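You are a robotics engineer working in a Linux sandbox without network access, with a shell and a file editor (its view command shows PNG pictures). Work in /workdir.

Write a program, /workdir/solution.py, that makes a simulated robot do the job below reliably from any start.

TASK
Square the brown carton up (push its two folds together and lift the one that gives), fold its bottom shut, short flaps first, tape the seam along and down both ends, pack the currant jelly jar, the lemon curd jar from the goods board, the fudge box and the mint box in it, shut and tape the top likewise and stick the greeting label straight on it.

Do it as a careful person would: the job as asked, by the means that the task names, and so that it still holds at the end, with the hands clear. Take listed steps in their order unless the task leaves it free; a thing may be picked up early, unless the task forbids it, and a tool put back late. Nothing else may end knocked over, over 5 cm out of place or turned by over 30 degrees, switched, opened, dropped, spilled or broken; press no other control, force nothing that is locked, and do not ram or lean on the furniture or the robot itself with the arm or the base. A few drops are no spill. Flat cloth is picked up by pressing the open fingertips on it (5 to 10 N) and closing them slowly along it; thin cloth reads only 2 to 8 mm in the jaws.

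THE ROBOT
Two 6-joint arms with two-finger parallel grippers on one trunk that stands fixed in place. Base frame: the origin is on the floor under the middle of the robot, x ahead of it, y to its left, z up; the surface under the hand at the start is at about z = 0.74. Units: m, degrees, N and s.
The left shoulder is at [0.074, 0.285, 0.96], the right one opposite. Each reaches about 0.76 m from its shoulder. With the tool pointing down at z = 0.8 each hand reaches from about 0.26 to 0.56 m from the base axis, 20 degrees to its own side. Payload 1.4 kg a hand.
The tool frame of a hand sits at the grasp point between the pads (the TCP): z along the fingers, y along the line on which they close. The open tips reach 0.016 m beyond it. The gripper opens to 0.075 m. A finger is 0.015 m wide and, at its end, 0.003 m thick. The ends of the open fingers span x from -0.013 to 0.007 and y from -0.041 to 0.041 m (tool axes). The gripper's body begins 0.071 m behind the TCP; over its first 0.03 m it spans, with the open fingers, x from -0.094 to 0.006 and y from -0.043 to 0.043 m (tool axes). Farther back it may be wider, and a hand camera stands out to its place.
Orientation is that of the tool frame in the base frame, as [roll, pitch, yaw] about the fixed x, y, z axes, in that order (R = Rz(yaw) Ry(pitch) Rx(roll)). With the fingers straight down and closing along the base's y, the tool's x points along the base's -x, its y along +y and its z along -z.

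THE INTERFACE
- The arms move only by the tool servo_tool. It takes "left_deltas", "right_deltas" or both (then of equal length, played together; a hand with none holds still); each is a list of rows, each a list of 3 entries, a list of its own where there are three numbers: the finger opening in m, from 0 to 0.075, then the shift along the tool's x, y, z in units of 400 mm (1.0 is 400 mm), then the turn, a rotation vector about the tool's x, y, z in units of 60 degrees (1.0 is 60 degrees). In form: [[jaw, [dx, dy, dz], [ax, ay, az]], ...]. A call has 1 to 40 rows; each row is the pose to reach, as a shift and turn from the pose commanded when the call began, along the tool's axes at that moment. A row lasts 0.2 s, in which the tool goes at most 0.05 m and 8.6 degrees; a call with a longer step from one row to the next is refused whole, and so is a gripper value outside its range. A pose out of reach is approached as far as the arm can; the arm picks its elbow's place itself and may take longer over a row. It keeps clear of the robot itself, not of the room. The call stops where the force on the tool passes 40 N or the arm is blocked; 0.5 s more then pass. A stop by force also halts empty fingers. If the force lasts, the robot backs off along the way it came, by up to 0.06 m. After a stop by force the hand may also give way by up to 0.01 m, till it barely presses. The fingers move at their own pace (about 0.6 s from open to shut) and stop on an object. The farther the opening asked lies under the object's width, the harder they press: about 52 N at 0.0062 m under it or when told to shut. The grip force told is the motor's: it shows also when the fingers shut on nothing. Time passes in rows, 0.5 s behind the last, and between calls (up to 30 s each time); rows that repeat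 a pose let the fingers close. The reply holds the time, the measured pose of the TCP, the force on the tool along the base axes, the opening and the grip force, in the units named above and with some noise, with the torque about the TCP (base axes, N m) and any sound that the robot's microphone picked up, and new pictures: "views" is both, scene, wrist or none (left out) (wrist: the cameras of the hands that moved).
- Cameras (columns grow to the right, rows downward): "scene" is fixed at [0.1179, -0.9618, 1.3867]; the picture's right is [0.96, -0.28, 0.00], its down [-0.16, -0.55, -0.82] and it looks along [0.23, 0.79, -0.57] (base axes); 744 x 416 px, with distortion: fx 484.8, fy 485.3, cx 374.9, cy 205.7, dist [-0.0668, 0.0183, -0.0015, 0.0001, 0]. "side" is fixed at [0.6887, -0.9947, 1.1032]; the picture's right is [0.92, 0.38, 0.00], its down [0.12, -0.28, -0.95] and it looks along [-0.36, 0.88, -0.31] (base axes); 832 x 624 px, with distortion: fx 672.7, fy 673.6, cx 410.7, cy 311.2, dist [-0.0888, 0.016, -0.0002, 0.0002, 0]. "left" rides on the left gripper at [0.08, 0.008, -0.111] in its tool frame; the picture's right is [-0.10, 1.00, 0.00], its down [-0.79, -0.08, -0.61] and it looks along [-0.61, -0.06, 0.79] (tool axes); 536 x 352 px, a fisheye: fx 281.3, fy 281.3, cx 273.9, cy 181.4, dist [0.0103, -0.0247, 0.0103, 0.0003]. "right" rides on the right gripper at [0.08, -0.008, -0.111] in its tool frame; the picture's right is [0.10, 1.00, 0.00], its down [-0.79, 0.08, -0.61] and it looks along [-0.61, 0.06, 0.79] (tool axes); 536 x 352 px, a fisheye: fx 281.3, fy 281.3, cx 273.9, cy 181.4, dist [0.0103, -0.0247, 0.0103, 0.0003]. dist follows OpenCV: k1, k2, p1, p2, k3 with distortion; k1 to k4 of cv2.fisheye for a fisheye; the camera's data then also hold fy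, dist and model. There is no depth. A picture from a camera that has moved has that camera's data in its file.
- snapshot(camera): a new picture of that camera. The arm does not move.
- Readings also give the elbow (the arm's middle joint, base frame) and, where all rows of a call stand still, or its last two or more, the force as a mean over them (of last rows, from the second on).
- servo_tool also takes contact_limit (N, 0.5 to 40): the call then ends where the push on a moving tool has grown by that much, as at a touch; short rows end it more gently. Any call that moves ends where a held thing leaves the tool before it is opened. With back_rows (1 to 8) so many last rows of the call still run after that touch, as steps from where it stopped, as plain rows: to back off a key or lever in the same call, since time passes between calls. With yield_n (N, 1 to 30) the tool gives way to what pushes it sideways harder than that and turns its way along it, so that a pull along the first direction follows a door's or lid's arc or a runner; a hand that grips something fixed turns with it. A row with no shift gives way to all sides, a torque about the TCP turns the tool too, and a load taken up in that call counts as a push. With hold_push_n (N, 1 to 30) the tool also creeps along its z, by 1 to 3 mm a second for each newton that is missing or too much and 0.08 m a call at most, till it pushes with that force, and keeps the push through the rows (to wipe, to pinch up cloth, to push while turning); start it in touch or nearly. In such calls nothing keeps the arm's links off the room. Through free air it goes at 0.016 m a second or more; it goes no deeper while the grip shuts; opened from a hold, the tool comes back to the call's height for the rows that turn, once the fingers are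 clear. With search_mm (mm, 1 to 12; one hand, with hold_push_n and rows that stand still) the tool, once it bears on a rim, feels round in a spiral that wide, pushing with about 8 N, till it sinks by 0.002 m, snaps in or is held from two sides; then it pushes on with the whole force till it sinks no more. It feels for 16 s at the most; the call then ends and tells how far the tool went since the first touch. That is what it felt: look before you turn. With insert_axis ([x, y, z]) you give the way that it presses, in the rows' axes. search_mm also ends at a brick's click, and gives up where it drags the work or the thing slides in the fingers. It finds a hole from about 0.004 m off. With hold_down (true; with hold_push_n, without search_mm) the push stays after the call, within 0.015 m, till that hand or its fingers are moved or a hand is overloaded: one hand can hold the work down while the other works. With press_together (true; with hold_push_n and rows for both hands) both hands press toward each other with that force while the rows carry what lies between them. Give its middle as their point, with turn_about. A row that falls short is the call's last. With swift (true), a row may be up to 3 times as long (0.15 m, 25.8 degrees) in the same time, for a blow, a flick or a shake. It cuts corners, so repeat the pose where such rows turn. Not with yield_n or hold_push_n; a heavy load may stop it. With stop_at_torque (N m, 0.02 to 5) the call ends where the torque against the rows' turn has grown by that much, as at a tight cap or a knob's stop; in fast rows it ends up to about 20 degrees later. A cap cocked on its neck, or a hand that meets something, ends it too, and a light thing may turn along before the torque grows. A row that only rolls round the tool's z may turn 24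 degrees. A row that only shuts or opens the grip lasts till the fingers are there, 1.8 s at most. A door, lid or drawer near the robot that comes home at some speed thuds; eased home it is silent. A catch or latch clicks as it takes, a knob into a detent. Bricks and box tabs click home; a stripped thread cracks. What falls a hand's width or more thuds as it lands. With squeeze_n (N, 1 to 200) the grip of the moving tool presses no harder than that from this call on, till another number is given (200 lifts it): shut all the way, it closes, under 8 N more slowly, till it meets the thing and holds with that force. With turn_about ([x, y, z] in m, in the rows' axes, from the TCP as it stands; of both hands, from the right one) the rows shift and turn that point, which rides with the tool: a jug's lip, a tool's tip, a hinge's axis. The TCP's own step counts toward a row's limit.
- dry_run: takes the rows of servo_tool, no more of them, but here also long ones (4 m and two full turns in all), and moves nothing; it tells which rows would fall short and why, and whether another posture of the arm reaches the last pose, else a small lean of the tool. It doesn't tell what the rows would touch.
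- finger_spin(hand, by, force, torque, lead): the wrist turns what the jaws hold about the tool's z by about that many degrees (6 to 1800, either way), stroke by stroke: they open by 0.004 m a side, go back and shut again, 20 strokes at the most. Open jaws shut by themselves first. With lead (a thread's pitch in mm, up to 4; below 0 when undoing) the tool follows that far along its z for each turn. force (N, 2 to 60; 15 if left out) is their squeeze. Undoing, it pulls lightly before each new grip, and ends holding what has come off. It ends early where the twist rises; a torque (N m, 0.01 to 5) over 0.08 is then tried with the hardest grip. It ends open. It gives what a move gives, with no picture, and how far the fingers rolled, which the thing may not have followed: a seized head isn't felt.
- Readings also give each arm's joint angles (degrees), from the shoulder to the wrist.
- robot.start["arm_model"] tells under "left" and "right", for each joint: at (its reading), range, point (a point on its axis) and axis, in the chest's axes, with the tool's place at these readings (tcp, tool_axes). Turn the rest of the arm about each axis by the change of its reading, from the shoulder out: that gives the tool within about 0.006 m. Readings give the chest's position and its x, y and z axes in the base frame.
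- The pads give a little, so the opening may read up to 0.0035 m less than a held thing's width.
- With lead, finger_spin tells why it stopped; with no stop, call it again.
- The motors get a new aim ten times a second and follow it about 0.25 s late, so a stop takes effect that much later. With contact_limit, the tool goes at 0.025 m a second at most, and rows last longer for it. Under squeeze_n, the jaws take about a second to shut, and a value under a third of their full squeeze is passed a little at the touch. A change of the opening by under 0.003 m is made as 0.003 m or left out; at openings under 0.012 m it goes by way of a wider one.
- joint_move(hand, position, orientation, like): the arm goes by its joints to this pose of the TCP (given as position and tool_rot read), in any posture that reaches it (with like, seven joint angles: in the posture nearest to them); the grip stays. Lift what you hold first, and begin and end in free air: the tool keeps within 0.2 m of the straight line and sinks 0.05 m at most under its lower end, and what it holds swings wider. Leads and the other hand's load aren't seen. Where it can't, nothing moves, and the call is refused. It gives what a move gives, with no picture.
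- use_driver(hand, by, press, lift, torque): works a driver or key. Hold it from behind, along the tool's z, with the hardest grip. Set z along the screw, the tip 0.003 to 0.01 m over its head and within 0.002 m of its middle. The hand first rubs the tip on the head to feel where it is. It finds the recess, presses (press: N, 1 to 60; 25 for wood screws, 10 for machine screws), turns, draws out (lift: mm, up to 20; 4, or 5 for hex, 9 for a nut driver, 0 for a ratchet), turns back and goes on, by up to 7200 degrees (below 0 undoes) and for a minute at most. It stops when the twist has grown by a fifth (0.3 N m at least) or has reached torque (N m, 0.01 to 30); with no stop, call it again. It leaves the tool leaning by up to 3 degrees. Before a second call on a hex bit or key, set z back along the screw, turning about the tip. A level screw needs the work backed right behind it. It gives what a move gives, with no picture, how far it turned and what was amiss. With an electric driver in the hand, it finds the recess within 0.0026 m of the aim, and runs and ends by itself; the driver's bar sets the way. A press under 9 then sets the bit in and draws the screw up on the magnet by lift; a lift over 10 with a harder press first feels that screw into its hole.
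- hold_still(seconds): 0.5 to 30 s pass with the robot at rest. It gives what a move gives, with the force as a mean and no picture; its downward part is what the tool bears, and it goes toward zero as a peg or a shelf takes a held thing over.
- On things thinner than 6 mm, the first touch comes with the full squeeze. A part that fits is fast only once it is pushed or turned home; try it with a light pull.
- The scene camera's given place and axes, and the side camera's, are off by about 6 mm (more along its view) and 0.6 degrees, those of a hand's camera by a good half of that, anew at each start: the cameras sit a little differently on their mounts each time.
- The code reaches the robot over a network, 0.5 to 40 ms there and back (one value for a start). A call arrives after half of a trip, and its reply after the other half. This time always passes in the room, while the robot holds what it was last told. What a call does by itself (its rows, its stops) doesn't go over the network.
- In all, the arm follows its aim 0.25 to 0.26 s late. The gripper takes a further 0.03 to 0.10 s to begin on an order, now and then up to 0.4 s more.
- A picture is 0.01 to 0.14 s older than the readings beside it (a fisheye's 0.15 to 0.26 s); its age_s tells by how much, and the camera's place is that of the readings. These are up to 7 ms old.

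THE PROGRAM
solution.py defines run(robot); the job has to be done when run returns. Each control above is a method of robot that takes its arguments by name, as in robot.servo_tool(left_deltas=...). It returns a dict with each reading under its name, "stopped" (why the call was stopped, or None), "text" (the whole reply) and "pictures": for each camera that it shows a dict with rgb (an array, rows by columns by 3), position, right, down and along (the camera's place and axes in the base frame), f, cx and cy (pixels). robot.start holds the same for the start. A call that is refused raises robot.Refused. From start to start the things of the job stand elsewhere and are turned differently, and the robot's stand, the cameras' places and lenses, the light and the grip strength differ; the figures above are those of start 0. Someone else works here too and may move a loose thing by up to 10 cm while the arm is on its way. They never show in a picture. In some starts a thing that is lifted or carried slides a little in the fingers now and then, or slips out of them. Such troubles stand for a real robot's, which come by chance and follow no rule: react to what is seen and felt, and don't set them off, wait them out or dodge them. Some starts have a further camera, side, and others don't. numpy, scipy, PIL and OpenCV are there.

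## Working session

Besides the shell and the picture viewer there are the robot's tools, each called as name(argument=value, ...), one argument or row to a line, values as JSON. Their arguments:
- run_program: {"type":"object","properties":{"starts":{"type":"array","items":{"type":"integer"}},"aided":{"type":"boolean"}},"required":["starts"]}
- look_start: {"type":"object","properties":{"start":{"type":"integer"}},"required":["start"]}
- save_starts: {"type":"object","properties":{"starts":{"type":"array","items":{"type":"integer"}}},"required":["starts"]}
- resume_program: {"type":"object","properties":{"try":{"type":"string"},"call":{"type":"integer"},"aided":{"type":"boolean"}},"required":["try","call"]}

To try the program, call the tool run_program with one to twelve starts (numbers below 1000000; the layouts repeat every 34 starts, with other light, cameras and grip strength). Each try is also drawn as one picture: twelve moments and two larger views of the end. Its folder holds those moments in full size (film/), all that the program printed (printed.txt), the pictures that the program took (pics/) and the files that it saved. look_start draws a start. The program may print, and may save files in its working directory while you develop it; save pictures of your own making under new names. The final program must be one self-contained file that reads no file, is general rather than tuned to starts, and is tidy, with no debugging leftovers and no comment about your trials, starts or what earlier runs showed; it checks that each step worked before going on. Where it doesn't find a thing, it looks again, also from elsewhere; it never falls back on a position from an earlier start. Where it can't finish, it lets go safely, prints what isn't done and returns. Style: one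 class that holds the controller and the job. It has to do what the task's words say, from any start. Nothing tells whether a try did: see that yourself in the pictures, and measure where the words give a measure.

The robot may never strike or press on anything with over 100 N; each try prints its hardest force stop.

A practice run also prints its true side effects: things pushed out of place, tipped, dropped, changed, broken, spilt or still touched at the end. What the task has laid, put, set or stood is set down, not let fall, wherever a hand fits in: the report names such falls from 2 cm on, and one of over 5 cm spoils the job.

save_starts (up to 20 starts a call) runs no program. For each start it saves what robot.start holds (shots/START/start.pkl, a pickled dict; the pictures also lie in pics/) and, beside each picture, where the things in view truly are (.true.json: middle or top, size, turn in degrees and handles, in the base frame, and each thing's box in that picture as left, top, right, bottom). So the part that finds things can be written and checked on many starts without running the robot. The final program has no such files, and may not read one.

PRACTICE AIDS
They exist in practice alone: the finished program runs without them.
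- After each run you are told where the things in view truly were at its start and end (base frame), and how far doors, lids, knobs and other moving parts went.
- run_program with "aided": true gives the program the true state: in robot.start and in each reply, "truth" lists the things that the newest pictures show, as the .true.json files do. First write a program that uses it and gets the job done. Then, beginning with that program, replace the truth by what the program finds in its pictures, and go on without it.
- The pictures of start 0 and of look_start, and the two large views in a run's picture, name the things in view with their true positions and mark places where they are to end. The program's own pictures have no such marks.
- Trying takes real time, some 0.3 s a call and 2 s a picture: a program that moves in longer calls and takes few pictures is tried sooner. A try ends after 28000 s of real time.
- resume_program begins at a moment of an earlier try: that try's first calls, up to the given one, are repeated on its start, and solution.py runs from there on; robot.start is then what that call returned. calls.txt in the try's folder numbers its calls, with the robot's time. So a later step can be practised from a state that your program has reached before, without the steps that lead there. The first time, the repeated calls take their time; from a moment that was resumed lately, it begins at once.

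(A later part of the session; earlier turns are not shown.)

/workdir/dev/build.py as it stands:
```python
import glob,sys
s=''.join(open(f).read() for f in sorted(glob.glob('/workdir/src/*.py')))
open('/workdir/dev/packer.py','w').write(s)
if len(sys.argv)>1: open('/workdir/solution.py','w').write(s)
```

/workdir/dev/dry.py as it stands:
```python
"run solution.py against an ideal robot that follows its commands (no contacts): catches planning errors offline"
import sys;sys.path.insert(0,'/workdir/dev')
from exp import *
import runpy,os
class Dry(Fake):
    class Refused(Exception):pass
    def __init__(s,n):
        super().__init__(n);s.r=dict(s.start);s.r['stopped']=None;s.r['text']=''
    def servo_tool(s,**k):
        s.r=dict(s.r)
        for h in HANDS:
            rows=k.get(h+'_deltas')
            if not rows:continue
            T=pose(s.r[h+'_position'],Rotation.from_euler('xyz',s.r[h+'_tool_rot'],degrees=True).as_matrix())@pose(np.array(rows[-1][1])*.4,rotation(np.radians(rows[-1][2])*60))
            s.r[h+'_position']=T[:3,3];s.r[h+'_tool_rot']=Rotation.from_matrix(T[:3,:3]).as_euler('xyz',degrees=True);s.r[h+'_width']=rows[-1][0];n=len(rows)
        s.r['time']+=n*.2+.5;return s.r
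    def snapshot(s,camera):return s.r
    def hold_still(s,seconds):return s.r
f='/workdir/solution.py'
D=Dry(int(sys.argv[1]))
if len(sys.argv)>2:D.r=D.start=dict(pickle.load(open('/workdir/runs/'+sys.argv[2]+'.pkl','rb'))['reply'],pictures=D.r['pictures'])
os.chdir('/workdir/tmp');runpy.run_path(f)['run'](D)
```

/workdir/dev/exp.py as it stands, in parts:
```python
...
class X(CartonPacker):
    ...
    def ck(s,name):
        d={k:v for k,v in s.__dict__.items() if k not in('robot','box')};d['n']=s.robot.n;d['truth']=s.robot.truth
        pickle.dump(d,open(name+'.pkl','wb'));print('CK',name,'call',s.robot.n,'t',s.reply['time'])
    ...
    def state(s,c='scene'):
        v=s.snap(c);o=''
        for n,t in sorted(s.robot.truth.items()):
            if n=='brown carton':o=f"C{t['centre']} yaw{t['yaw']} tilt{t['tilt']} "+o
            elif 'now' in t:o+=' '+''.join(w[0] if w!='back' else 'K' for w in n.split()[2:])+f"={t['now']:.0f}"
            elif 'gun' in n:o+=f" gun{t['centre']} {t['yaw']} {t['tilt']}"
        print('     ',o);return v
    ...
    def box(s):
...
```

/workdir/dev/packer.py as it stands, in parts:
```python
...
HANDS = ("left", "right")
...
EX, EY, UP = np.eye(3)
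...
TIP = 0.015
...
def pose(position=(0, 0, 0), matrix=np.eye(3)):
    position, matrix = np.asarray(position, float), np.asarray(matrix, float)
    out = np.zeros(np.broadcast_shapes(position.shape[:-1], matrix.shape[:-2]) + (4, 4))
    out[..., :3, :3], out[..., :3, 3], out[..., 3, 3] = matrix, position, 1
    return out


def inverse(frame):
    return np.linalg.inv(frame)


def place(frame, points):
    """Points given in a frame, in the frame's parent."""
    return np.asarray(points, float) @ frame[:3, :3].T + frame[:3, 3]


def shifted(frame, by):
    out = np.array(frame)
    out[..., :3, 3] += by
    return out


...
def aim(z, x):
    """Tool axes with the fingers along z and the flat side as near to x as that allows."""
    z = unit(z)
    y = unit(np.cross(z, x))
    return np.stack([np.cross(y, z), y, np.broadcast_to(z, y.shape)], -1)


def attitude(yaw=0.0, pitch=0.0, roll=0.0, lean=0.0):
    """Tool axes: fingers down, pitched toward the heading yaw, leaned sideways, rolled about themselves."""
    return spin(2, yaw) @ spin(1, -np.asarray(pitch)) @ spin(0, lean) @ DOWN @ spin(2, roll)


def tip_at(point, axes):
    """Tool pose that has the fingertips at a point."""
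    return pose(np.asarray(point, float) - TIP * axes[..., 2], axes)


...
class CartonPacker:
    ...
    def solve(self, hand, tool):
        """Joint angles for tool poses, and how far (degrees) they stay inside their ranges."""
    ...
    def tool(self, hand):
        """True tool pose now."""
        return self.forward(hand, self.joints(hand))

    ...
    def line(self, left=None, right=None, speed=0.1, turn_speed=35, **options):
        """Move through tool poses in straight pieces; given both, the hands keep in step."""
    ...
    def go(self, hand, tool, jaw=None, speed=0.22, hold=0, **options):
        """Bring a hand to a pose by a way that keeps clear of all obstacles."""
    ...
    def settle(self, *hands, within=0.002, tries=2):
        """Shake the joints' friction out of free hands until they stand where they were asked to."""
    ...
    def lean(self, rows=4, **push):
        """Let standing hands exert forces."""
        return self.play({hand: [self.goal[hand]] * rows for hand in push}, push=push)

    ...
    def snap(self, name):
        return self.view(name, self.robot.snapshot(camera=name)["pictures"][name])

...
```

resume_program(
  try="053_start3",
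  call=236,
  aided=true,
)

```text
start 3: the program crashed; ended at 442 s after 10 calls; force stops 0; side effects: none; picture: runs/058_start3/film.png
truly, at the start (base frame, m): brown carton middle [0.469, -0.156, 0.742], turned -86.0 degrees; currant jelly jar middle [0.5, 0.061, 0.784], turned 170.0 degrees; brown carton inside top [0.425, -0.159, 0.818], turned -86.0 degrees; lemon curd jar middle [0.411, 0.077, 0.784], turned 170.0 degrees; fudge box middle [0.516, 0.155, 0.769], turned 170.0 degrees; mint box middle [0.427, 0.17, 0.769], turned 170.0 degrees; greeting label middle [0.71, 0.081, 0.815], turned -79.0 degrees; brown carton left bottom flap middle [0.382, -0.132, 0.748], turned to 0.0 degrees (shut 90.0, open 0.0); brown carton front bottom flap middle [0.38, -0.162, 0.742], turned to 0.0 degrees (shut 90.0, open 0.0); brown carton left wall middle [0.467, -0.126, 0.748], turned to 2.0 degrees (shut 90.0, open 0.0); brown carton back bottom flap middle [0.391, -0.312, 0.751], turned to 0.0 degrees (shut 90.0, open 0.0); brown carton right bottom flap middle [0.397, -0.341, 0.744], turned to -0.0 degrees (shut 90.0, open 0.0); brown carton left top flap middle [0.552, -0.12, 0.748], turned to 0.0 degrees (shut 90.0, open 0.0); goods board middle [0.463, 0.115, 0.744], turned 170.0 degrees; brown carton back wall middle [0.479, -0.305, 0.751], turned to 178.0 degrees (shut 90.0, open 0.0); brown carton front top flap middle [0.558, -0.15, 0.742], turned to 0.0 degrees (shut 90.0, open 0.0)
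truly, at the end (base frame, m): brown carton middle [0.507, -0.146, 0.866], turned 112.0 degrees; currant jelly jar middle [0.5, 0.061, 0.784], turned 170.0 degrees; brown carton inside top [0.436, -0.175, 0.911], turned 112.0 degrees; lemon curd jar middle [0.411, 0.077, 0.784], turned 170.0 degrees; fudge box middle [0.516, 0.155, 0.769], turned 170.0 degrees; mint box middle [0.427, 0.17, 0.769], turned 170.0 degrees; greeting label middle [0.71, 0.081, 0.815], turned -79.0 degrees; brown carton right wall middle [0.395, -0.074, 0.866], turned to 88.6 degrees (shut 90.0, open 0.0); brown carton left wall middle [0.475, -0.272, 0.866], turned to 88.6 degrees (shut 90.0, open 0.0); brown carton right bottom flap middle [0.409, -0.11, 0.913], turned to 89.9 degrees (shut 90.0, open 0.0); brown carton left bottom flap middle [0.461, -0.237, 0.913], turned to 89.9 degrees (shut 90.0, open 0.0); brown carton right top flap middle [0.395, -0.074, 0.781], turned to -0.0 degrees (shut 90.0, open 0.0); brown carton left top flap middle [0.475, -0.272, 0.781], turned to 0.0 degrees (shut 90.0, open 0.0); brown carton back bottom flap middle [0.399, -0.186, 0.917], turned to 90.2 degrees (shut 90.0, open 0.0); brown carton back wall middle [0.363, -0.2, 0.866], turned to 91.4 degrees (shut 90.0, open 0.0); brown carton front bottom flap middle [0.472, -0.16, 0.917], turned to 90.2 degrees (shut 90.0, open 0.0)
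truly, parts that move: brown carton left bottom flap turns from 90 (shut) to 0 (open) degrees: 0 at the start, 0 to 89.9 on the way, 89.9 at the end; brown carton front bottom flap turns from 90 (shut) to 0 (open) degrees: 0 at the start, 0 to 90.2 on the way, 90.2 at the end; brown carton left wall turns from 90 (shut) to 0 (open) degrees: 2 at the start, 2 to 88.6 on the way, 88.6 at the end; brown carton back bottom flap turns from 90 (shut) to 0 (open) degrees: 0 at the start, 0 to 90.2 on the way, 90.2 at the end; brown carton right bottom flap turns from 90 (shut) to 0 (open) degrees: -0 at the start, -0 to 89.9 on the way, 89.9 at the end; brown carton left top flap turns from 90 (shut) to 0 (open) degrees: 0 at the start, 0 to 0 on the way, 0 at the end; brown carton back wall turns from 90 (shut) to 0 (open) degrees: 178 at the start, 91.4 to 178 on the way, 91.4 at the end; brown carton front top flap turns from 90 (shut) to 0 (open) degrees: 0 at the start, 0 to 0 on the way, 0 at the end
-0.045 -0.02 side 0
1.5 ('l', [1.0, -5.0, -8.0], [9.0, -0.0, 2.0]) ('r', [1.0, -1.0, 0.0], [-11.0, 2.0, -0.0])
3 ('l', [4.0, -9.0, -21.0], [3.0, -0.0, -1.0]) ('r', [4.0, -3.0, -1.0], [-9.0, 1.0, 0.0])
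box [ 0.435 -0.173  0.866] x [-0.37  0.93  0.  ] z [-0.  0. -1.] shear 1.4 res 0.001
Traceback (most recent call last):
  File "solution.py", line 11, in run
    b.go('left',T(.02)['left'],jaw);b.go('right',T(.02)['right'],0)
    ~~~~^^^^^^^^^^^^^^^^^^^^^^^^^^^
  File "/workdir/dev/packer.py", line 457, in go
    raise Unfinished(f"a place is out of the {hand} arm's reach")
packer.Unfinished: a place is out of the left arm's reach
```

```bash
cd /workdir; cat > solution.py <<'E'
import sys;sys.path.insert(0,'/workdir/dev')
from exp import *
def run(robot):
    b=X(robot,'053_start3/taped');B=b.B;m=B[:3,0];far=B[:3,1];A=np.stack([m,far,UP])
    def log(t,hs=HANDS):print(t,*[(h[0],(A@(place(b.tool(h),[0,0,TIP])-p0[h])*1e3).round().tolist(),(A@b.reply[h+'_ft_force']).round().tolist()) for h in hs])
    # right pins the carton from above, left rubs on the top and then on the end wall
    top=lambda x,y:place(B,[x,y,-.0528])
    RT=tip_at(top(-.05,-.04),attitude(20,30));b.go('right',shifted(RT,.02*UP),0);b.line(right=RT,speed=.03);b.lean(right=-12*UP)
    for R in(attitude(-60,30),attitude(-60,35,90)):
        T=tip_at(top(.08,.04),R);b.go('left',shifted(T,.02*UP),0);b.line(left=T,speed=.03);b.lean(left=-5*UP);p0={h:place(b.tool(h),[0,0,TIP]) for h in HANDS}
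        for D in(1.5,3,4.5):b.lean(left=-5*UP-D*m,rows=5);log(D)
        b.lean(left=0*UP);b.line(left=shifted(T,.02*UP))
    for R in(attitude(-69,50),attitude(-69,60,90),attitude(-69,70)):
        T=tip_at(place(B,[.110,.03,-.02]),R)
        if b.solve('left',shifted(T,.015*m))[1]<0:print('no');continue
        b.go('left',shifted(T,.015*m),0);b.line(left=T,speed=.03);b.lean(left=-4*m,right=-12*UP+3*m);p0={h:place(b.tool(h),[0,0,TIP]) for h in HANDS}
        for D in(1.5,3):b.lean(left=-4*m-D*UP,rows=5);log(D)
        b.state('side');b.snap('left')
        b.lean(left=0*UP,right=-12*UP);b.line(left=shifted(T,.015*m))
E
python3 dev/dry.py 3 053_start3/taped |grep -c no
```

```text
0
```

resume_program(
  try="053_start3",
  call=236,
  aided=true,
)

```text
start 3: the program ran to its end; ended at 490 s after 46 calls; force stops 0; side effects: visit carton back bottom is still touched; picture: runs/059_start3/film.png
truly, at the start (base frame, m): brown carton middle [0.469, -0.156, 0.742], turned -86.0 degrees; currant jelly jar middle [0.5, 0.061, 0.784], turned 170.0 degrees; brown carton inside top [0.425, -0.159, 0.818], turned -86.0 degrees; lemon curd jar middle [0.411, 0.077, 0.784], turned 170.0 degrees; fudge box middle [0.516, 0.155, 0.769], turned 170.0 degrees; mint box middle [0.427, 0.17, 0.769], turned 170.0 degrees; greeting label middle [0.71, 0.081, 0.815], turned -79.0 degrees; brown carton left bottom flap middle [0.382, -0.132, 0.748], turned to 0.0 degrees (shut 90.0, open 0.0); brown carton front bottom flap middle [0.38, -0.162, 0.742], turned to 0.0 degrees (shut 90.0, open 0.0); brown carton left wall middle [0.467, -0.126, 0.748], turned to 2.0 degrees (shut 90.0, open 0.0); brown carton back bottom flap middle [0.391, -0.312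, 0.751], turned to 0.0 degrees (shut 90.0, open 0.0); brown carton right bottom flap middle [0.397, -0.341, 0.744], turned to -0.0 degrees (shut 90.0, open 0.0); brown carton left top flap middle [0.552, -0.12, 0.748], turned to 0.0 degrees (shut 90.0, open 0.0); goods board middle [0.463, 0.115, 0.744], turned 170.0 degrees; brown carton back wall middle [0.479, -0.305, 0.751], turned to 178.0 degrees (shut 90.0, open 0.0); brown carton front top flap middle [0.558, -0.15, 0.742], turned to 0.0 degrees (shut 90.0, open 0.0)
truly, at the end (base frame, m): brown carton middle [0.516, -0.151, 0.866], turned 110.0 degrees; currant jelly jar middle [0.5, 0.061, 0.784], turned 170.0 degrees; brown carton inside top [0.443, -0.177, 0.911], turned 110.0 degrees; lemon curd jar middle [0.411, 0.077, 0.784], turned 170.0 degrees; fudge box middle [0.516, 0.155, 0.769], turned 170.0 degrees; mint box middle [0.427, 0.17, 0.769], turned 170.0 degrees; greeting label middle [0.71, 0.081, 0.815], turned -79.0 degrees; brown carton right wall middle [0.406, -0.075, 0.866], turned to 88.5 degrees (shut 90.0, open 0.0); brown carton back bottom flap middle [0.406, -0.187, 0.917], turned to 90.3 degrees (shut 90.0, open 0.0); brown carton left bottom flap middle [0.467, -0.24, 0.913], turned to 90.0 degrees (shut 90.0, open 0.0); brown carton right bottom flap middle [0.419, -0.111, 0.913], turned to 90.0 degrees (shut 90.0, open 0.0); brown carton back wall middle [0.37, -0.2, 0.866], turned to 91.5 degrees (shut 90.0, open 0.0); brown carton front bottom flap middle [0.48, -0.164, 0.917], turned to 90.1 degrees (shut 90.0, open 0.0); brown carton left wall middle [0.479, -0.276, 0.866], turned to 88.5 degrees (shut 90.0, open 0.0); brown carton right top flap middle [0.407, -0.075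, 0.781], turned to -0.0 degrees (shut 90.0, open 0.0); brown carton back top flap middle [0.37, -0.2, 0.778], turned to -0.6 degrees (shut 90.0, open 0.0)
truly, parts that move: brown carton left bottom flap turns from 90 (shut) to 0 (open) degrees: 0 at the start, 0 to 90 on the way, 90 at the end; brown carton front bottom flap turns from 90 (shut) to 0 (open) degrees: 0 at the start, 0 to 90.2 on the way, 90.1 at the end; brown carton left wall turns from 90 (shut) to 0 (open) degrees: 2 at the start, 2 to 88.6 on the way, 88.5 at the end; brown carton back bottom flap turns from 90 (shut) to 0 (open) degrees: 0 at the start, 0 to 90.3 on the way, 90.3 at the end; brown carton right bottom flap turns from 90 (shut) to 0 (open) degrees: -0 at the start, -0 to 90 on the way, 90 at the end; brown carton left top flap turns from 90 (shut) to 0 (open) degrees: 0 at the start, 0 to 0 on the way, 0 at the end; brown carton back wall turns from 90 (shut) to 0 (open) degrees: 178 at the start, 91.4 to 178 on the way, 91.5 at the end; brown carton front top flap turns from 90 (shut) to 0 (open) degrees: 0 at the start, 0 to 0 on the way, 0 at the end
1.5 ('l', [0.0, -1.0, 0.0], [-1.0, 1.0, 8.0]) ('r', [-0.0, 0.0, 0.0], [-0.0, -0.0, 15.0])
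3 ('l', [0.0, -2.0, -0.0], [7.0, -1.0, 4.0]) ('r', [-0.0, 0.0, 0.0], [-0.0, -1.0, 15.0])
4.5 ('l', [-19.0, -5.0, 1.0], [-0.0, 0.0, 2.0]) ('r', [-0.0, 0.0, 0.0], [0.0, -1.0, 16.0])
1.5 ('l', [-0.0, -1.0, -1.0], [1.0, 0.0, 8.0]) ('r', [-0.0, -0.0, 0.0], [0.0, -0.0, 13.0])
3 ('l', [0.0, -2.0, -1.0], [2.0, 0.0, 8.0]) ('r', [-0.0, -0.0, -0.0], [-1.0, -1.0, 15.0])
4.5 ('l', [-2.0, -3.0, -1.0], [5.0, 1.0, 5.0]) ('r', [-0.0, -0.0, -0.0], [0.0, -1.0, 15.0])
1.5 ('l', [-0.0, -1.0, -2.0], [6.0, 0.0, 1.0]) ('r', [0.0, -0.0, -0.0], [-2.0, -2.0, 14.0])
3 ('l', [-0.0, -3.0, -7.0], [3.0, 1.0, 2.0]) ('r', [0.0, -0.0, -0.0], [-2.0, -2.0, 14.0])
      C[0.515, -0.151, 0.866] yaw110.0 tilt90  Kbf=90 Ktf=-0 Kw=92 fbf=90 lbf=90 lw=88 rbf=90 rtf=-0 rw=88
1.5 ('l', [0.0, -4.0, -6.0], [3.0, 1.0, 2.0]) ('r', [0.0, 0.0, -0.0], [-2.0, -2.0, 14.0])
3 ('l', [1.0, -10.0, -14.0], [-1.0, 1.0, -0.0]) ('r', [0.0, 0.0, -0.0], [-2.0, -2.0, 14.0])
      C[0.515, -0.151, 0.866] yaw110.0 tilt90  Kbf=90 Ktf=-0 Kw=92 fbf=90 lbf=90 lw=88 rbf=90 rtf=-0 rw=88
1.5 ('l', [0.0, -1.0, -5.0], [3.0, -1.0, 2.0]) ('r', [0.0, -0.0, -0.0], [-3.0, -2.0, 15.0])
3 ('l', [2.0, -3.0, -11.0], [3.0, -3.0, 2.0]) ('r', [0.0, -0.0, 0.0], [-3.0, -2.0, 15.0])
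      C[0.516, -0.151, 0.866] yaw110.0 tilt90  Kbf=90 Ktf=-1 Kw=92 fbf=90 lbf=90 lw=88 rbf=90 rtf=-0 rw=88
```

```bash
cd /workdir; cat > solution.py <<'E'
import sys;sys.path.insert(0,'/workdir/dev')
from exp import *
def run(robot):
    b=X(robot,'053_start3/taped');B=b.B;m=B[:3,0];far=B[:3,1];A=np.stack([m,far,UP])
    top=lambda x,y:place(B,[x,y,-.0528])
    def rub(h,p,n,R,tag):
        o=HANDS[1-HANDS.index(h)];T=tip_at(place(B,p),R)
        if b.solve(h,shifted(T,-.015*n))[1]<0:print('no',tag);return
        b.go(h,shifted(T,-.015*n),0);b.line(**{h:T},speed=.03);b.lean(**{h:8*n,o:-12*UP-5*n});p0=place(b.tool(h),[0,0,TIP])
        for D in(2,4):
            b.lean(**{h:8*n-D*UP},rows=5);print(tag,D,(A@(place(b.tool(h),[0,0,TIP])-p0)*1e3).round().tolist(),(A@b.reply[h+'_ft_force']).round().tolist())
        b.lean(**{h:0*UP,o:-12*UP});b.line(**{h:shifted(T,-.015*n)})
    RT=tip_at(top(-.05,0),attitude(20,30));b.go('right',shifted(RT,.02*UP),0);b.line(right=RT,speed=.03);b.lean(right=-12*UP)
    rub('left',[.110,.03,-.03],-m,attitude(-69,60,90),'left on end wall')
    rub('left',[.110,.0,.01],-m,attitude(-69,50),'left on end wall, flat up')
    rub('left',[.08,-.0805,-.03],far,attitude(-30,50),'left on near wall')
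    b.lean(right=0*UP);b.line(right=shifted(RT,.03*UP));b.go('right',pose([.3,-.42,.97],attitude(-25,20)))
    LT=tip_at(top(.06,0),attitude(-50,35));b.go('left',shifted(LT,.02*UP),0);b.line(left=LT,speed=.03);b.lean(left=-12*UP)
    rub('right',[-.110,-.01,-.03],m,aim([.15,.85,-.5],[.57,.34,.75]),'right on end wall')
    rub('right',[-.06,-.0805,-.03],far,attitude(15,45),'right on near wall')
E
python3 dev/dry.py 3 053_start3/taped 2>&1|grep -E "no|Err|Unf"
```

```text
(no output)
```

resume_program(
  try="053_start3",
  call=236,
  aided=true,
)

```text
start 3: the program ran to its end; ended at 501 s after 44 calls; force stops 0; side effects: visit carton back bottom is still touched; picture: runs/060_start3/film.png
truly, at the start (base frame, m): brown carton middle [0.469, -0.156, 0.742], turned -86.0 degrees; currant jelly jar middle [0.5, 0.061, 0.784], turned 170.0 degrees; brown carton inside top [0.425, -0.159, 0.818], turned -86.0 degrees; lemon curd jar middle [0.411, 0.077, 0.784], turned 170.0 degrees; fudge box middle [0.516, 0.155, 0.769], turned 170.0 degrees; mint box middle [0.427, 0.17, 0.769], turned 170.0 degrees; greeting label middle [0.71, 0.081, 0.815], turned -79.0 degrees; brown carton left bottom flap middle [0.382, -0.132, 0.748], turned to 0.0 degrees (shut 90.0, open 0.0); brown carton front bottom flap middle [0.38, -0.162, 0.742], turned to 0.0 degrees (shut 90.0, open 0.0); brown carton left wall middle [0.467, -0.126, 0.748], turned to 2.0 degrees (shut 90.0, open 0.0); brown carton back bottom flap middle [0.391, -0.312, 0.751], turned to 0.0 degrees (shut 90.0, open 0.0); brown carton right bottom flap middle [0.397, -0.341, 0.744], turned to -0.0 degrees (shut 90.0, open 0.0); brown carton left top flap middle [0.552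, -0.12, 0.748], turned to 0.0 degrees (shut 90.0, open 0.0); goods board middle [0.463, 0.115, 0.744], turned 170.0 degrees; brown carton back wall middle [0.479, -0.305, 0.751], turned to 178.0 degrees (shut 90.0, open 0.0); brown carton front top flap middle [0.558, -0.15, 0.742], turned to 0.0 degrees (shut 90.0, open 0.0)
truly, at the end (base frame, m): brown carton middle [0.544, -0.148, 0.866], turned 107.0 degrees; currant jelly jar middle [0.5, 0.061, 0.784], turned 170.0 degrees; brown carton inside top [0.47, -0.171, 0.911], turned 107.0 degrees; lemon curd jar middle [0.411, 0.077, 0.784], turned 170.0 degrees; fudge box middle [0.516, 0.155, 0.769], turned 170.0 degrees; mint box middle [0.427, 0.17, 0.769], turned 170.0 degrees; greeting label middle [0.71, 0.081, 0.815], turned -79.0 degrees; brown carton right bottom flap middle [0.449, -0.104, 0.913], turned to 90.0 degrees (shut 90.0, open 0.0); brown carton back bottom flap middle [0.432, -0.179, 0.917], turned to 90.3 degrees (shut 90.0, open 0.0); brown carton right wall middle [0.438, -0.067, 0.866], turned to 88.6 degrees (shut 90.0, open 0.0); brown carton back wall middle [0.396, -0.19, 0.866], turned to 91.4 degrees (shut 90.0, open 0.0); brown carton front bottom flap middle [0.507, -0.159, 0.917], turned to 90.0 degrees (shut 90.0, open 0.0); brown carton left bottom flap middle [0.491, -0.235, 0.913], turned to 90.0 degrees (shut 90.0, open 0.0); brown carton left wall middle [0.501, -0.271, 0.866], turned to 88.6 degrees (shut 90.0, open 0.0); brown carton back top flap middle [0.397, -0.19, 0.778], turned to 1.3 degrees (shut 90.0, open 0.0); brown carton right top flap middle [0.438, -0.067, 0.781], turned to -0.0 degrees (shut 90.0, open 0.0)
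truly, parts that move: brown carton left bottom flap turns from 90 (shut) to 0 (open) degrees: 0 at the start, 0 to 90 on the way, 90 at the end; brown carton front bottom flap turns from 90 (shut) to 0 (open) degrees: 0 at the start, 0 to 90.2 on the way, 90 at the end; brown carton left wall turns from 90 (shut) to 0 (open) degrees: 2 at the start, 2 to 88.6 on the way, 88.6 at the end; brown carton back bottom flap turns from 90 (shut) to 0 (open) degrees: 0 at the start, 0 to 90.3 on the way, 90.3 at the end; brown carton right bottom flap turns from 90 (shut) to 0 (open) degrees: -0 at the start, -0 to 90 on the way, 90 at the end; brown carton left top flap turns from 90 (shut) to 0 (open) degrees: 0 at the start, 0 to 0 on the way, 0 at the end; brown carton back wall turns from 90 (shut) to 0 (open) degrees: 178 at the start, 91.4 to 178 on the way, 91.4 at the end; brown carton front top flap turns from 90 (shut) to 0 (open) degrees: 0 at the start, 0 to 0 on the way, 0 at the end
left on end wall 2 [-0.0, -6.0, -7.0] [7.0, -1.0, 2.0]
left on end wall 4 [0.0, -17.0, -17.0] [5.0, -1.0, -0.0]
left on end wall, flat up 2 [-0.0, -0.0, -2.0] [6.0, 1.0, 1.0]
left on end wall, flat up 4 [0.0, -2.0, -7.0] [8.0, 2.0, 1.0]
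left on near wall 2 [7.0, 2.0, -5.0] [1.0, -4.0, 2.0]
left on near wall 4 [17.0, 5.0, -18.0] [3.0, -2.0, 1.0]
right on end wall 2 [-0.0, 0.0, 0.0] [-9.0, -1.0, 1.0]
right on end wall 4 [1.0, -4.0, -7.0] [-8.0, -3.0, 3.0]
   [276] stopped in row 4 (left hand): the arm was blocked (hand on something outside); the commanded pose is now the measured one []
right on near wall 2 [-1.0, 26.0, 27.0] [1.0, -3.0, -1.0]
right on near wall 4 [0.0, 24.0, 23.0] [0.0, 0.0, 0.0]
   [279] stopped in row 4 (left hand): the arm was blocked (hand on something outside); the commanded pose is now the measured one []
```

```bash
cd /workdir; cat > solution.py <<'E'
import sys;sys.path.insert(0,'/workdir/dev')
from exp import *
def run(robot):
    b=X(robot,'053_start3/taped');B=b.B;m=B[:3,0];far=B[:3,1];A=np.stack([m,far,UP])
    top=lambda x,y:place(B,[x,y,-.0528])
    def rub(h,p,n,d,R,tag,N=7):
        o=HANDS[1-HANDS.index(h)];T=tip_at(place(B,p),R)
        if b.solve(h,shifted(T,-.015*n))[1]<0:print('no',tag);return
        b.go(h,shifted(T,-.015*n),0);b.line(**{h:T},speed=.03);b.lean(**{h:N*n});p0=place(b.tool(h),[0,0,TIP]);o=f'{tag} n in tool {(n@R).round(2)}'
        for D in(1.5,3):
            b.lean(**{h:N*n+D*d},rows=5);o+=f" | {(A@(place(b.tool(h),[0,0,TIP])-p0)*1e3).round().tolist()} {(A@b.reply[h+'_ft_force']).round().tolist()}"
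        print(o);b.lean(**{h:0*UP});b.line(**{h:shifted(T,-.015*n)})
    RT=tip_at(top(-.07,0),attitude(20,30));b.go('right',shifted(RT,.02*UP),0);b.line(right=RT,speed=.03);b.lean(right=-12*UP)
    for roll in(90,-90):rub('left',[.110,.0,-.03],-m,-UP,attitude(-69,60,roll),'left wall',6)
    for roll in(90,-90):rub('left',[.08,.045,-.0528],-UP,-far,attitude(-60,35,roll),'left top')
    b.lean(right=0*UP);b.line(right=shifted(RT,.03*UP));b.go('right',pose([.3,-.42,.97],attitude(-25,20)))
    LT=tip_at(top(.08,0),attitude(-50,35));b.go('left',shifted(LT,.02*UP),0);b.line(left=LT,speed=.03);b.lean(left=-8*UP)
    for roll in(90,-90):rub('right',[-.07,.045,-.0528],-UP,m,attitude(10,35,roll),'right top')
E
python3 dev/dry.py 3 053_start3/taped 2>&1|grep -E "^no|Err|Unf"
```

```text
(no output)
```

resume_program(
  try="053_start3",
  call=236,
  aided=true,
)

```text
start 3: the program ran to its end; ended at 516 s after 51 calls; force stops 0; side effects: visit carton back bottom is still touched; visit carton front bottom is still touched; picture: runs/061_start3/film.png
truly, at the start (base frame, m): brown carton middle [0.469, -0.156, 0.742], turned -86.0 degrees; currant jelly jar middle [0.5, 0.061, 0.784], turned 170.0 degrees; brown carton inside top [0.425, -0.159, 0.818], turned -86.0 degrees; lemon curd jar middle [0.411, 0.077, 0.784], turned 170.0 degrees; fudge box middle [0.516, 0.155, 0.769], turned 170.0 degrees; mint box middle [0.427, 0.17, 0.769], turned 170.0 degrees; greeting label middle [0.71, 0.081, 0.815], turned -79.0 degrees; brown carton left bottom flap middle [0.382, -0.132, 0.748], turned to 0.0 degrees (shut 90.0, open 0.0); brown carton front bottom flap middle [0.38, -0.162, 0.742], turned to 0.0 degrees (shut 90.0, open 0.0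); brown carton left wall middle [0.467, -0.126, 0.748], turned to 2.0 degrees (shut 90.0, open 0.0); brown carton back bottom flap middle [0.391, -0.312, 0.751], turned to 0.0 degrees (shut 90.0, open 0.0); brown carton right bottom flap middle [0.397, -0.341, 0.744], turned to -0.0 degrees (shut 90.0, open 0.0); brown carton left top flap middle [0.552, -0.12, 0.748], turned to 0.0 degrees (shut 90.0, open 0.0); goods board middle [0.463, 0.115, 0.744], turned 170.0 degrees; brown carton back wall middle [0.479, -0.305, 0.751], turned to 178.0 degrees (shut 90.0, open 0.0); brown carton front top flap middle [0.558, -0.15, 0.742], turned to 0.0 degrees (shut 90.0, open 0.0)
truly, at the end (base frame, m): brown carton middle [0.514, -0.151, 0.866], turned 111.0 degrees; currant jelly jar middle [0.5, 0.061, 0.784], turned 170.0 degrees; brown carton inside top [0.443, -0.179, 0.911], turned 111.0 degrees; lemon curd jar middle [0.411, 0.077, 0.784], turned 170.0 degrees; fudge box middle [0.516, 0.155, 0.769], turned 170.0 degrees; mint box middle [0.427, 0.17, 0.769], turned 170.0 degrees; greeting label middle [0.71, 0.081, 0.815], turned -79.0 degrees; brown carton right bottom flap middle [0.417, -0.113, 0.913], turned to 90.0 degrees (shut 90.0, open 0.0); brown carton left bottom flap middle [0.467, -0.241, 0.913], turned to 90.0 degrees (shut 90.0, open 0.0); brown carton front bottom flap middle [0.479, -0.165, 0.917], turned to 90.1 degrees (shut 90.0, open 0.0); brown carton right wall middle [0.404, -0.077, 0.866], turned to 88.5 degrees (shut 90.0, open 0.0); brown carton left wall middle [0.479, -0.277, 0.866], turned to 88.5 degrees (shut 90.0, open 0.0); brown carton back bottom flap middle [0.405, -0.189, 0.917], turned to 90.3 degrees (shut 90.0, open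 0.0); brown carton back wall middle [0.369, -0.202, 0.866], turned to 91.5 degrees (shut 90.0, open 0.0); brown carton right top flap middle [0.404, -0.077, 0.781], turned to -0.0 degrees (shut 90.0, open 0.0); brown carton left top flap middle [0.479, -0.277, 0.781], turned to 0.0 degrees (shut 90.0, open 0.0)
truly, parts that move: brown carton left bottom flap turns from 90 (shut) to 0 (open) degrees: 0 at the start, 0 to 90 on the way, 90 at the end; brown carton front bottom flap turns from 90 (shut) to 0 (open) degrees: 0 at the start, 0 to 90.2 on the way, 90.1 at the end; brown carton left wall turns from 90 (shut) to 0 (open) degrees: 2 at the start, 2 to 88.6 on the way, 88.5 at the end; brown carton back bottom flap turns from 90 (shut) to 0 (open) degrees: 0 at the start, 0 to 90.3 on the way, 90.3 at the end; brown carton right bottom flap turns from 90 (shut) to 0 (open) degrees: -0 at the start, -0 to 90 on the way, 90 at the end; brown carton left top flap turns from 90 (shut) to 0 (open) degrees: 0 at the start, 0 to 0 on the way, 0 at the end; brown carton back wall turns from 90 (shut) to 0 (open) degrees: 178 at the start, 91.4 to 178 on the way, 91.5 at the end; brown carton front top flap turns from 90 (shut) to 0 (open) degrees: 0 at the start, 0 to 1.8 on the way, 1.6 at the end
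left wall n in tool [-0.    0.5   0.87] | [-0.0, -3.0, -5.0] [4.0, -0.0, 3.0] | [4.0, -10.0, -17.0] [3.0, -0.0, 1.0]
left wall n in tool [ 0.   -0.5   0.87] | [-0.0, 3.0, -5.0] [5.0, -0.0, 2.0] | [1.0, 2.0, -14.0] [4.0, -1.0, 2.0]
left top n in tool [ 0.   -0.57  0.82] | [0.0, -1.0, -0.0] [-0.0, 2.0, 10.0] | [0.0, -1.0, -0.0] [-1.0, 4.0, 12.0]
left top n in tool [0.   0.57 0.82] | [1.0, -0.0, -1.0] [0.0, 1.0, 9.0] | [1.0, -1.0, -1.0] [1.0, 3.0, 10.0]
right top n in tool [ 0.   -0.57  0.82] | [0.0, 0.0, 0.0] [-3.0, -1.0, 8.0] | [1.0, -0.0, -0.0] [-2.0, -2.0, 9.0]
right top n in tool [0.   0.57 0.82] | [-0.0, 0.0, -0.0] [-1.0, -1.0, 9.0] | [0.0, -0.0, 0.0] [-3.0, -0.0, 10.0]
```

```bash
cd /workdir; cat > solution.py <<'E'
import sys;sys.path.insert(0,'/workdir/dev')
from exp import *
def run(robot):
    b=X(robot,'053_start3/taped');B=b.B;m=B[:3,0];far=B[:3,1];A=np.stack([m,far,UP])
    RR=aim([.15,.85,-.5],[.57,.34,.75]);RL=aim([.32,-.87,-.38],[.94,.34,0])
    def hinge(t):
        b.snap('side');b.box();print(t,*[(h[0],(place(inverse(b.B)@b.tool(h),[0,0,TIP])*1e3).round(1).tolist(),(A@b.reply[h+'_ft_force']).round().tolist()) for h in HANDS])
    c=place(B,[0,0,0])
    T=lambda gap=0:dict(left=tip_at(c+(.110+gap)*m,RL),right=tip_at(c-(.110+gap)*m,RR))
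    b.go('left',T(.02)['left'],0);b.go('right',T(.02)['right'],0)
    b.settle(*HANDS);b.line(**T(),speed=.02);hinge('touch');b.ck('touch')
    def rows(v,n):return {h+'_deltas':[[0,(b.sent[h][:3,:3].T@v*(i+1)/n/.4).tolist(),[0,0,0]] for i in range(n)] for h in HANDS}
    mid=place(inverse(b.sent['right']),c).tolist()
    for v,n in((0*UP,10),(.03*UP,10),(.03*UP,5),(0*UP,10),(-.06*UP,15)):
        b.reply=b.robot.servo_tool(**rows(v,n),hold_push_n=8,press_together=True,turn_about=mid);hinge(v)
E
python3 dev/dry.py 3 053_start3/taped 2>&1|grep -E "^no|Err|Unf"
```

```text
(no output)
```

resume_program(
  try="053_start3",
  call=236,
  aided=true,
)

```text
start 3: the program ran to its end; ended at 449 s after 15 calls; force stops 0; side effects: visit carton left is still touched; visit carton right top is still touched; picture: runs/062_start3/film.png
truly, at the start (base frame, m): brown carton middle [0.469, -0.156, 0.742], turned -86.0 degrees; currant jelly jar middle [0.5, 0.061, 0.784], turned 170.0 degrees; brown carton inside top [0.425, -0.159, 0.818], turned -86.0 degrees; lemon curd jar middle [0.411, 0.077, 0.784], turned 170.0 degrees; fudge box middle [0.516, 0.155, 0.769], turned 170.0 degrees; mint box middle [0.427, 0.17, 0.769], turned 170.0 degrees; greeting label middle [0.71, 0.081, 0.815], turned -79.0 degrees; brown carton left bottom flap middle [0.382, -0.132, 0.748], turned to 0.0 degrees (shut 90.0, open 0.0); brown carton front bottom flap middle [0.38, -0.162, 0.742], turned to 0.0 degrees (shut 90.0, open 0.0); brown carton left wall middle [0.467, -0.126, 0.748], turned to 2.0 degrees (shut 90.0, open 0.0); brown carton back bottom flap middle [0.391, -0.312, 0.751], turned to 0.0 degrees (shut 90.0, open 0.0); brown carton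 right bottom flap middle [0.397, -0.341, 0.744], turned to -0.0 degrees (shut 90.0, open 0.0); brown carton left top flap middle [0.552, -0.12, 0.748], turned to 0.0 degrees (shut 90.0, open 0.0); goods board middle [0.463, 0.115, 0.744], turned 170.0 degrees; brown carton back wall middle [0.479, -0.305, 0.751], turned to 178.0 degrees (shut 90.0, open 0.0); brown carton front top flap middle [0.558, -0.15, 0.742], turned to 0.0 degrees (shut 90.0, open 0.0)
truly, at the end (base frame, m): brown carton middle [0.515, -0.128, 0.889], turned 122.0 degrees; currant jelly jar middle [0.5, 0.061, 0.784], turned 170.0 degrees; brown carton inside top [0.444, -0.159, 0.932], turned 122.0 degrees; lemon curd jar middle [0.411, 0.077, 0.784], turned 170.0 degrees; fudge box middle [0.516, 0.155, 0.769], turned 170.0 degrees; mint box middle [0.427, 0.17, 0.769], turned 170.0 degrees; greeting label middle [0.71, 0.081, 0.815], turned -79.0 degrees; brown carton left wall middle [0.505, -0.255, 0.918], turned to 88.6 degrees (shut 90.0, open 0.0); brown carton right wall middle [0.394, -0.081, 0.86], turned to 88.6 degrees (shut 90.0, open 0.0); brown carton right top flap middle [0.407, -0.102, 0.779], turned to 2.4 degrees (shut 90.0, open 0.0); brown carton left bottom flap middle [0.479, -0.212, 0.953], turned to 89.8 degrees (shut 90.0, open 0.0); brown carton left top flap middle [0.517, -0.274, 0.836], turned to 0.0 degrees (shut 90.0, open 0.0); brown carton right bottom flap middle [0.407, -0.102, 0.916], turned to 89.8 degrees (shut 90.0, open 0.0); brown carton back bottom flap middle [0.409, -0.175, 0.938], turned to 90.1 degrees (shut 90.0, open 0.0); brown carton back wall middle [0.384, -0.208, 0.889], turned to 91.4 degrees (shut 90.0, open 0.0); brown carton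 front bottom flap middle [0.476, -0.137, 0.938], turned to 90.1 degrees (shut 90.0, open 0.0)
truly, parts that move: brown carton left bottom flap turns from 90 (shut) to 0 (open) degrees: 0 at the start, 0 to 89.9 on the way, 89.8 at the end; brown carton front bottom flap turns from 90 (shut) to 0 (open) degrees: 0 at the start, 0 to 90.2 on the way, 90.1 at the end; brown carton left wall turns from 90 (shut) to 0 (open) degrees: 2 at the start, 2 to 88.6 on the way, 88.6 at the end; brown carton back bottom flap turns from 90 (shut) to 0 (open) degrees: 0 at the start, 0 to 90.2 on the way, 90.1 at the end; brown carton right bottom flap turns from 90 (shut) to 0 (open) degrees: -0 at the start, -0 to 89.9 on the way, 89.8 at the end; brown carton left top flap turns from 90 (shut) to 0 (open) degrees: 0 at the start, 0 to 0 on the way, 0 at the end; brown carton back wall turns from 90 (shut) to 0 (open) degrees: 178 at the start, 91.4 to 178 on the way, 91.4 at the end; brown carton front top flap turns from 90 (shut) to 0 (open) degrees: 0 at the start, 0 to 1.5 on the way, 1.5 at the end
box [ 0.439 -0.174  0.866] x [-0.36  0.93 -0.  ] z [-0. -0. -1.] shear 1.4 res 0.0009
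touch ('l', [108.2, 0.5, -1.5], [4.0, -2.0, 4.0]) ('r', [-112.1, -2.7, 3.1], [-4.0, 3.0, -2.0])
CK touch call 241 t 436.3
box [ 0.442 -0.174  0.867] x [-0.39  0.92 -0.  ] z [ 0. -0. -1.] shear 1.4 res 0.0009
[0. 0. 0.] ('l', [107.4, 4.9, 23.5], [9.0, -1.0, 2.0]) ('r', [-109.6, -1.9, 4.3], [-9.0, 1.0, 0.0])
box [ 0.437 -0.166  0.881] x [-0.42  0.89 -0.16] z [ 0.07 -0.15 -0.99] shear 1.4 res 0.001
[0.   0.   0.03] ('l', [106.7, 4.2, 31.4], [8.0, -1.0, -4.0]) ('r', [-108.9, -2.0, 5.1], [-8.0, 1.0, -0.0])
box [ 0.436 -0.161  0.904] x [-0.44  0.86 -0.27] z [ 0.09 -0.25 -0.96] shear 1.4 res 0.001
[0.   0.   0.03] ('l', [105.9, 4.1, 30.9], [7.0, 1.0, -7.0]) ('r', [-109.3, -2.4, 4.6], [-9.0, 2.0, 1.0])
box [ 0.435 -0.158  0.904] x [-0.46  0.83 -0.31] z [ 0.1  -0.3  -0.95] shear 1.4 res 0.001
[0. 0. 0.] ('l', [105.4, 3.7, 31.2], [14.0, -1.0, -4.0]) ('r', [-109.2, -2.3, 5.5], [-10.0, 1.0, 2.0])
box [ 0.45  -0.168  0.889] x [-0.52  0.81 -0.27] z [ 0.14 -0.23 -0.96] shear 1.4 res 0.001
[-0.   -0.   -0.06] ('l', [106.5, 2.9, 51.2], [12.0, -2.0, 3.0]) ('r', [-107.5, -2.8, 8.7], [-12.0, 0.0, 10.0])
```

```bash
cd /workdir; cat > solution.py <<'E'
import sys;sys.path.insert(0,'/workdir/dev')
from exp import *
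def run(robot):
    b=X(robot,'053_start3/taped');B=b.B;m=B[:3,0];far=B[:3,1];A=np.stack([m,far,UP])
    RR=aim([.15,.85,-.5],[.57,.34,.75])
    def hinge(t):
        b.snap('side');b.box();print(t,*[(h[0],(place(inverse(b.B)@b.tool(h),[0,0,TIP])*1e3).round(1).tolist(),(A@b.reply[h+'_ft_force']).round().tolist()) for h in HANDS])
    for z,RL in((0,attitude(-69,42,90)),(.0,attitude(-69,50)),(0,attitude(-69,70)),(.068,attitude(-69,42,90))):
        c=place(b.B,[0,0,z]);m=b.B[:3,0]
        T=lambda gap=0,up=0:dict(left=tip_at(c+(.110+gap)*m+up*UP,RL),right=tip_at(c-(.110+gap)*m+up*UP,RR))
        b.go('left',T(.02)['left'],0);b.go('right',T(.02)['right'],0)
        b.settle(*HANDS);b.line(**T(),speed=.02);b.lean(left=-8*m,right=8*m);hinge(f'z {z} n {(-m@RL).round(2)}')
        b.line(**T(0,.02),speed=.02,hold=3,push=dict(left=-8*m+.5*UP,right=8*m+.5*UP));hinge('up')
        b.line(**T(0,0),speed=.02,push=dict(left=-8*m,right=8*m));b.lean(left=0*m,right=0*m);b.line(**T(.02),speed=.04);b.snap('side');b.box()
E
python3 dev/dry.py 3 053_start3/taped 2>&1|grep -E "^no|Err|Unf"
```

```text
(no output)
```

resume_program(
  try="053_start3",
  call=236,
  aided=true,
)

```text
start 3: the program ran to its end; ended at 491 s after 49 calls; force stops 0; side effects: none; picture: runs/063_start3/film.png
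truly, at the start (base frame, m): brown carton middle [0.469, -0.156, 0.742], turned -86.0 degrees; currant jelly jar middle [0.5, 0.061, 0.784], turned 170.0 degrees; brown carton inside top [0.425, -0.159, 0.818], turned -86.0 degrees; lemon curd jar middle [0.411, 0.077, 0.784], turned 170.0 degrees; fudge box middle [0.516, 0.155, 0.769], turned 170.0 degrees; mint box middle [0.427, 0.17, 0.769], turned 170.0 degrees; greeting label middle [0.71, 0.081, 0.815], turned -79.0 degrees; brown carton left bottom flap middle [0.382, -0.132, 0.748], turned to 0.0 degrees (shut 90.0, open 0.0); brown carton front bottom flap middle [0.38, -0.162, 0.742], turned to 0.0 degrees (shut 90.0, open 0.0); brown carton left wall middle [0.467, -0.126, 0.748], turned to 2.0 degrees (shut 90.0, open 0.0); brown carton back bottom flap middle [0.391, -0.312, 0.751], turned to 0.0 degrees (shut 90.0, open 0.0); brown carton right bottom flap middle [0.397, -0.341, 0.744], turned to -0.0 degrees (shut 90.0, open 0.0); brown carton left top flap middle [0.552, -0.12, 0.748], turned to 0.0 degrees (shut 90.0, open 0.0); goods board middle [0.463, 0.115, 0.744], turned 170.0 degrees; brown carton back wall middle [0.479, -0.305, 0.751], turned to 178.0 degrees (shut 90.0, open 0.0); brown carton front top flap middle [0.558, -0.15, 0.742], turned to 0.0 degrees (shut 90.0, open 0.0)
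truly, at the end (base frame, m): brown carton middle [0.511, -0.15, 0.866], turned 114.0 degrees; currant jelly jar middle [0.5, 0.061, 0.784], turned 170.0 degrees; brown carton inside top [0.441, -0.181, 0.911], turned 114.0 degrees; lemon curd jar middle [0.411, 0.077, 0.784], turned 170.0 degrees; fudge box middle [0.516, 0.155, 0.769], turned 170.0 degrees; mint box middle [0.427, 0.17, 0.769], turned 170.0 degrees; greeting label middle [0.71, 0.081, 0.815], turned -79.0 degrees; brown carton left top flap middle [0.483, -0.276, 0.782], turned to 1.5 degrees (shut 90.0, open 0.0); brown carton right top flap middle [0.397, -0.082, 0.782], turned to 1.4 degrees (shut 90.0, open 0.0); brown carton left wall middle [0.483, -0.277, 0.866], turned to 88.6 degrees (shut 90.0, open 0.0); brown carton right wall middle [0.397, -0.082, 0.866], turned to 88.6 degrees (shut 90.0, open 0.0); brown carton left bottom flap middle [0.469, -0.242, 0.913], turned to 89.8 degrees (shut 90.0, open 0.0); brown carton right bottom flap middle [0.411, -0.117, 0.913], turned to 89.8 degrees (shut 90.0, open 0.0); brown carton back top flap middle [0.37, -0.208, 0.778], turned to 1.3 degrees (shut 90.0, open 0.0); brown carton front top flap middle [0.51, -0.15, 0.778], turned to 1.2 degrees (shut 90.0, open 0.0); brown carton back wall middle [0.369, -0.209, 0.866], turned to 91.4 degrees (shut 90.0, open 0.0)
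truly, parts that move: brown carton left bottom flap turns from 90 (shut) to 0 (open) degrees: 0 at the start, 0 to 89.9 on the way, 89.8 at the end; brown carton front bottom flap turns from 90 (shut) to 0 (open) degrees: 0 at the start, 0 to 90.2 on the way, 90.1 at the end; brown carton left wall turns from 90 (shut) to 0 (open) degrees: 2 at the start, 2 to 88.6 on the way, 88.6 at the end; brown carton back bottom flap turns from 90 (shut) to 0 (open) degrees: 0 at the start, 0 to 90.2 on the way, 90 at the end; brown carton right bottom flap turns from 90 (shut) to 0 (open) degrees: -0 at the start, -0 to 89.9 on the way, 89.8 at the end; brown carton left top flap turns from 90 (shut) to 0 (open) degrees: 0 at the start, 0 to 11.1 on the way, 1.5 at the end; brown carton back wall turns from 90 (shut) to 0 (open) degrees: 178 at the start, 91.4 to 178 on the way, 91.4 at the end; brown carton front top flap turns from 90 (shut) to 0 (open) degrees: 0 at the start, 0 to 1.5 on the way, 1.2 at the end
box [ 0.438 -0.177  0.867] x [-0.38  0.93 -0.  ] z [-0. -0. -1.] shear 1.4 res 0.001
z 0 n [-0.    0.74  0.67] ('l', [110.7, -0.4, 0.3], [14.0, -2.0, -1.0]) ('r', [-110.0, -1.8, 4.2], [-9.0, 1.0, -1.0])
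box [ 0.441 -0.18   0.889] x [-0.38  0.93 -0.  ] z [ 0.01  0.   -1.  ] shear 1.4 res 0.0008
up ('l', [111.1, -0.1, 1.0], [10.0, -0.0, -3.0]) ('r', [-109.6, -1.7, 4.3], [-9.0, 0.0, -2.0])
box [ 0.439 -0.176  0.866] x [-0.37  0.93 -0.  ] z [-0. -0. -1.] shear 1.4 res 0.0009
box [ 0.439 -0.18   0.867] x [-0.39  0.92 -0.01] z [ 0.   -0.01 -1.  ] shear 1.4 res 0.0009
z 0.0 n [-0.64  0.01  0.77] ('l', [113.7, 4.5, -1.2], [16.0, -4.0, 0.0]) ('r', [-109.7, -0.8, 4.6], [-8.0, -0.0, -0.0])
box [ 0.442 -0.183  0.885] x [-0.4   0.92 -0.02] z [ 0.19  0.06 -0.98] shear 1.4 res 0.0008
up ('l', [114.2, 6.2, -6.1], [11.0, -1.0, -2.0]) ('r', [-109.1, -2.6, 2.9], [-11.0, 1.0, -2.0])
box [ 0.439 -0.178  0.866] x [-0.39  0.92  0.  ] z [ 0.  0. -1.] shear 1.4 res 0.0009
box [ 0.438 -0.179  0.866] x [-0.4   0.91 -0.  ] z [ 0. -0. -1.] shear 1.4 res 0.0008
z 0 n [-0.34  0.03  0.94] ('l', [110.9, 4.4, -2.3], [11.0, -1.0, -1.0]) ('r', [-109.5, -1.7, 4.0], [-9.0, 1.0, 1.0])
box [ 0.442 -0.183  0.892] x [-0.4   0.91  0.06] z [ 0.09  0.1  -0.99] shear 1.4 res 0.0011
up ('l', [110.4, 4.7, -3.0], [11.0, -1.0, -1.0]) ('r', [-109.7, -3.1, 3.1], [-11.0, 2.0, -2.0])
box [ 0.439 -0.178  0.866] x [-0.4   0.91  0.  ] z [ 0.  0. -1.] shear 1.4 res 0.0011
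box [ 0.438 -0.181  0.87 ] x [-0.4   0.91  0.02] z [-0.    0.02 -1.  ] shear 1.4 res 0.0008
z 0.068 n [0.05 0.74 0.67] ('l', [106.8, -0.0, 69.0], [10.0, 0.0, -1.0]) ('r', [-106.9, -0.1, 71.6], [-11.0, 2.0, 0.0])
box [ 0.44  -0.184  0.89 ] x [-0.41  0.91  0.03] z [ 0.01  0.04 -1.  ] shear 1.4 res 0.001
up ('l', [106.9, -0.3, 69.7], [10.0, -1.0, -3.0]) ('r', [-106.8, -0.6, 71.5], [-12.0, 3.0, -3.0])
box [ 0.44  -0.179  0.866] x [-0.4   0.91  0.  ] z [ 0.  0. -1.] shear 1.4 res 0.0011
```

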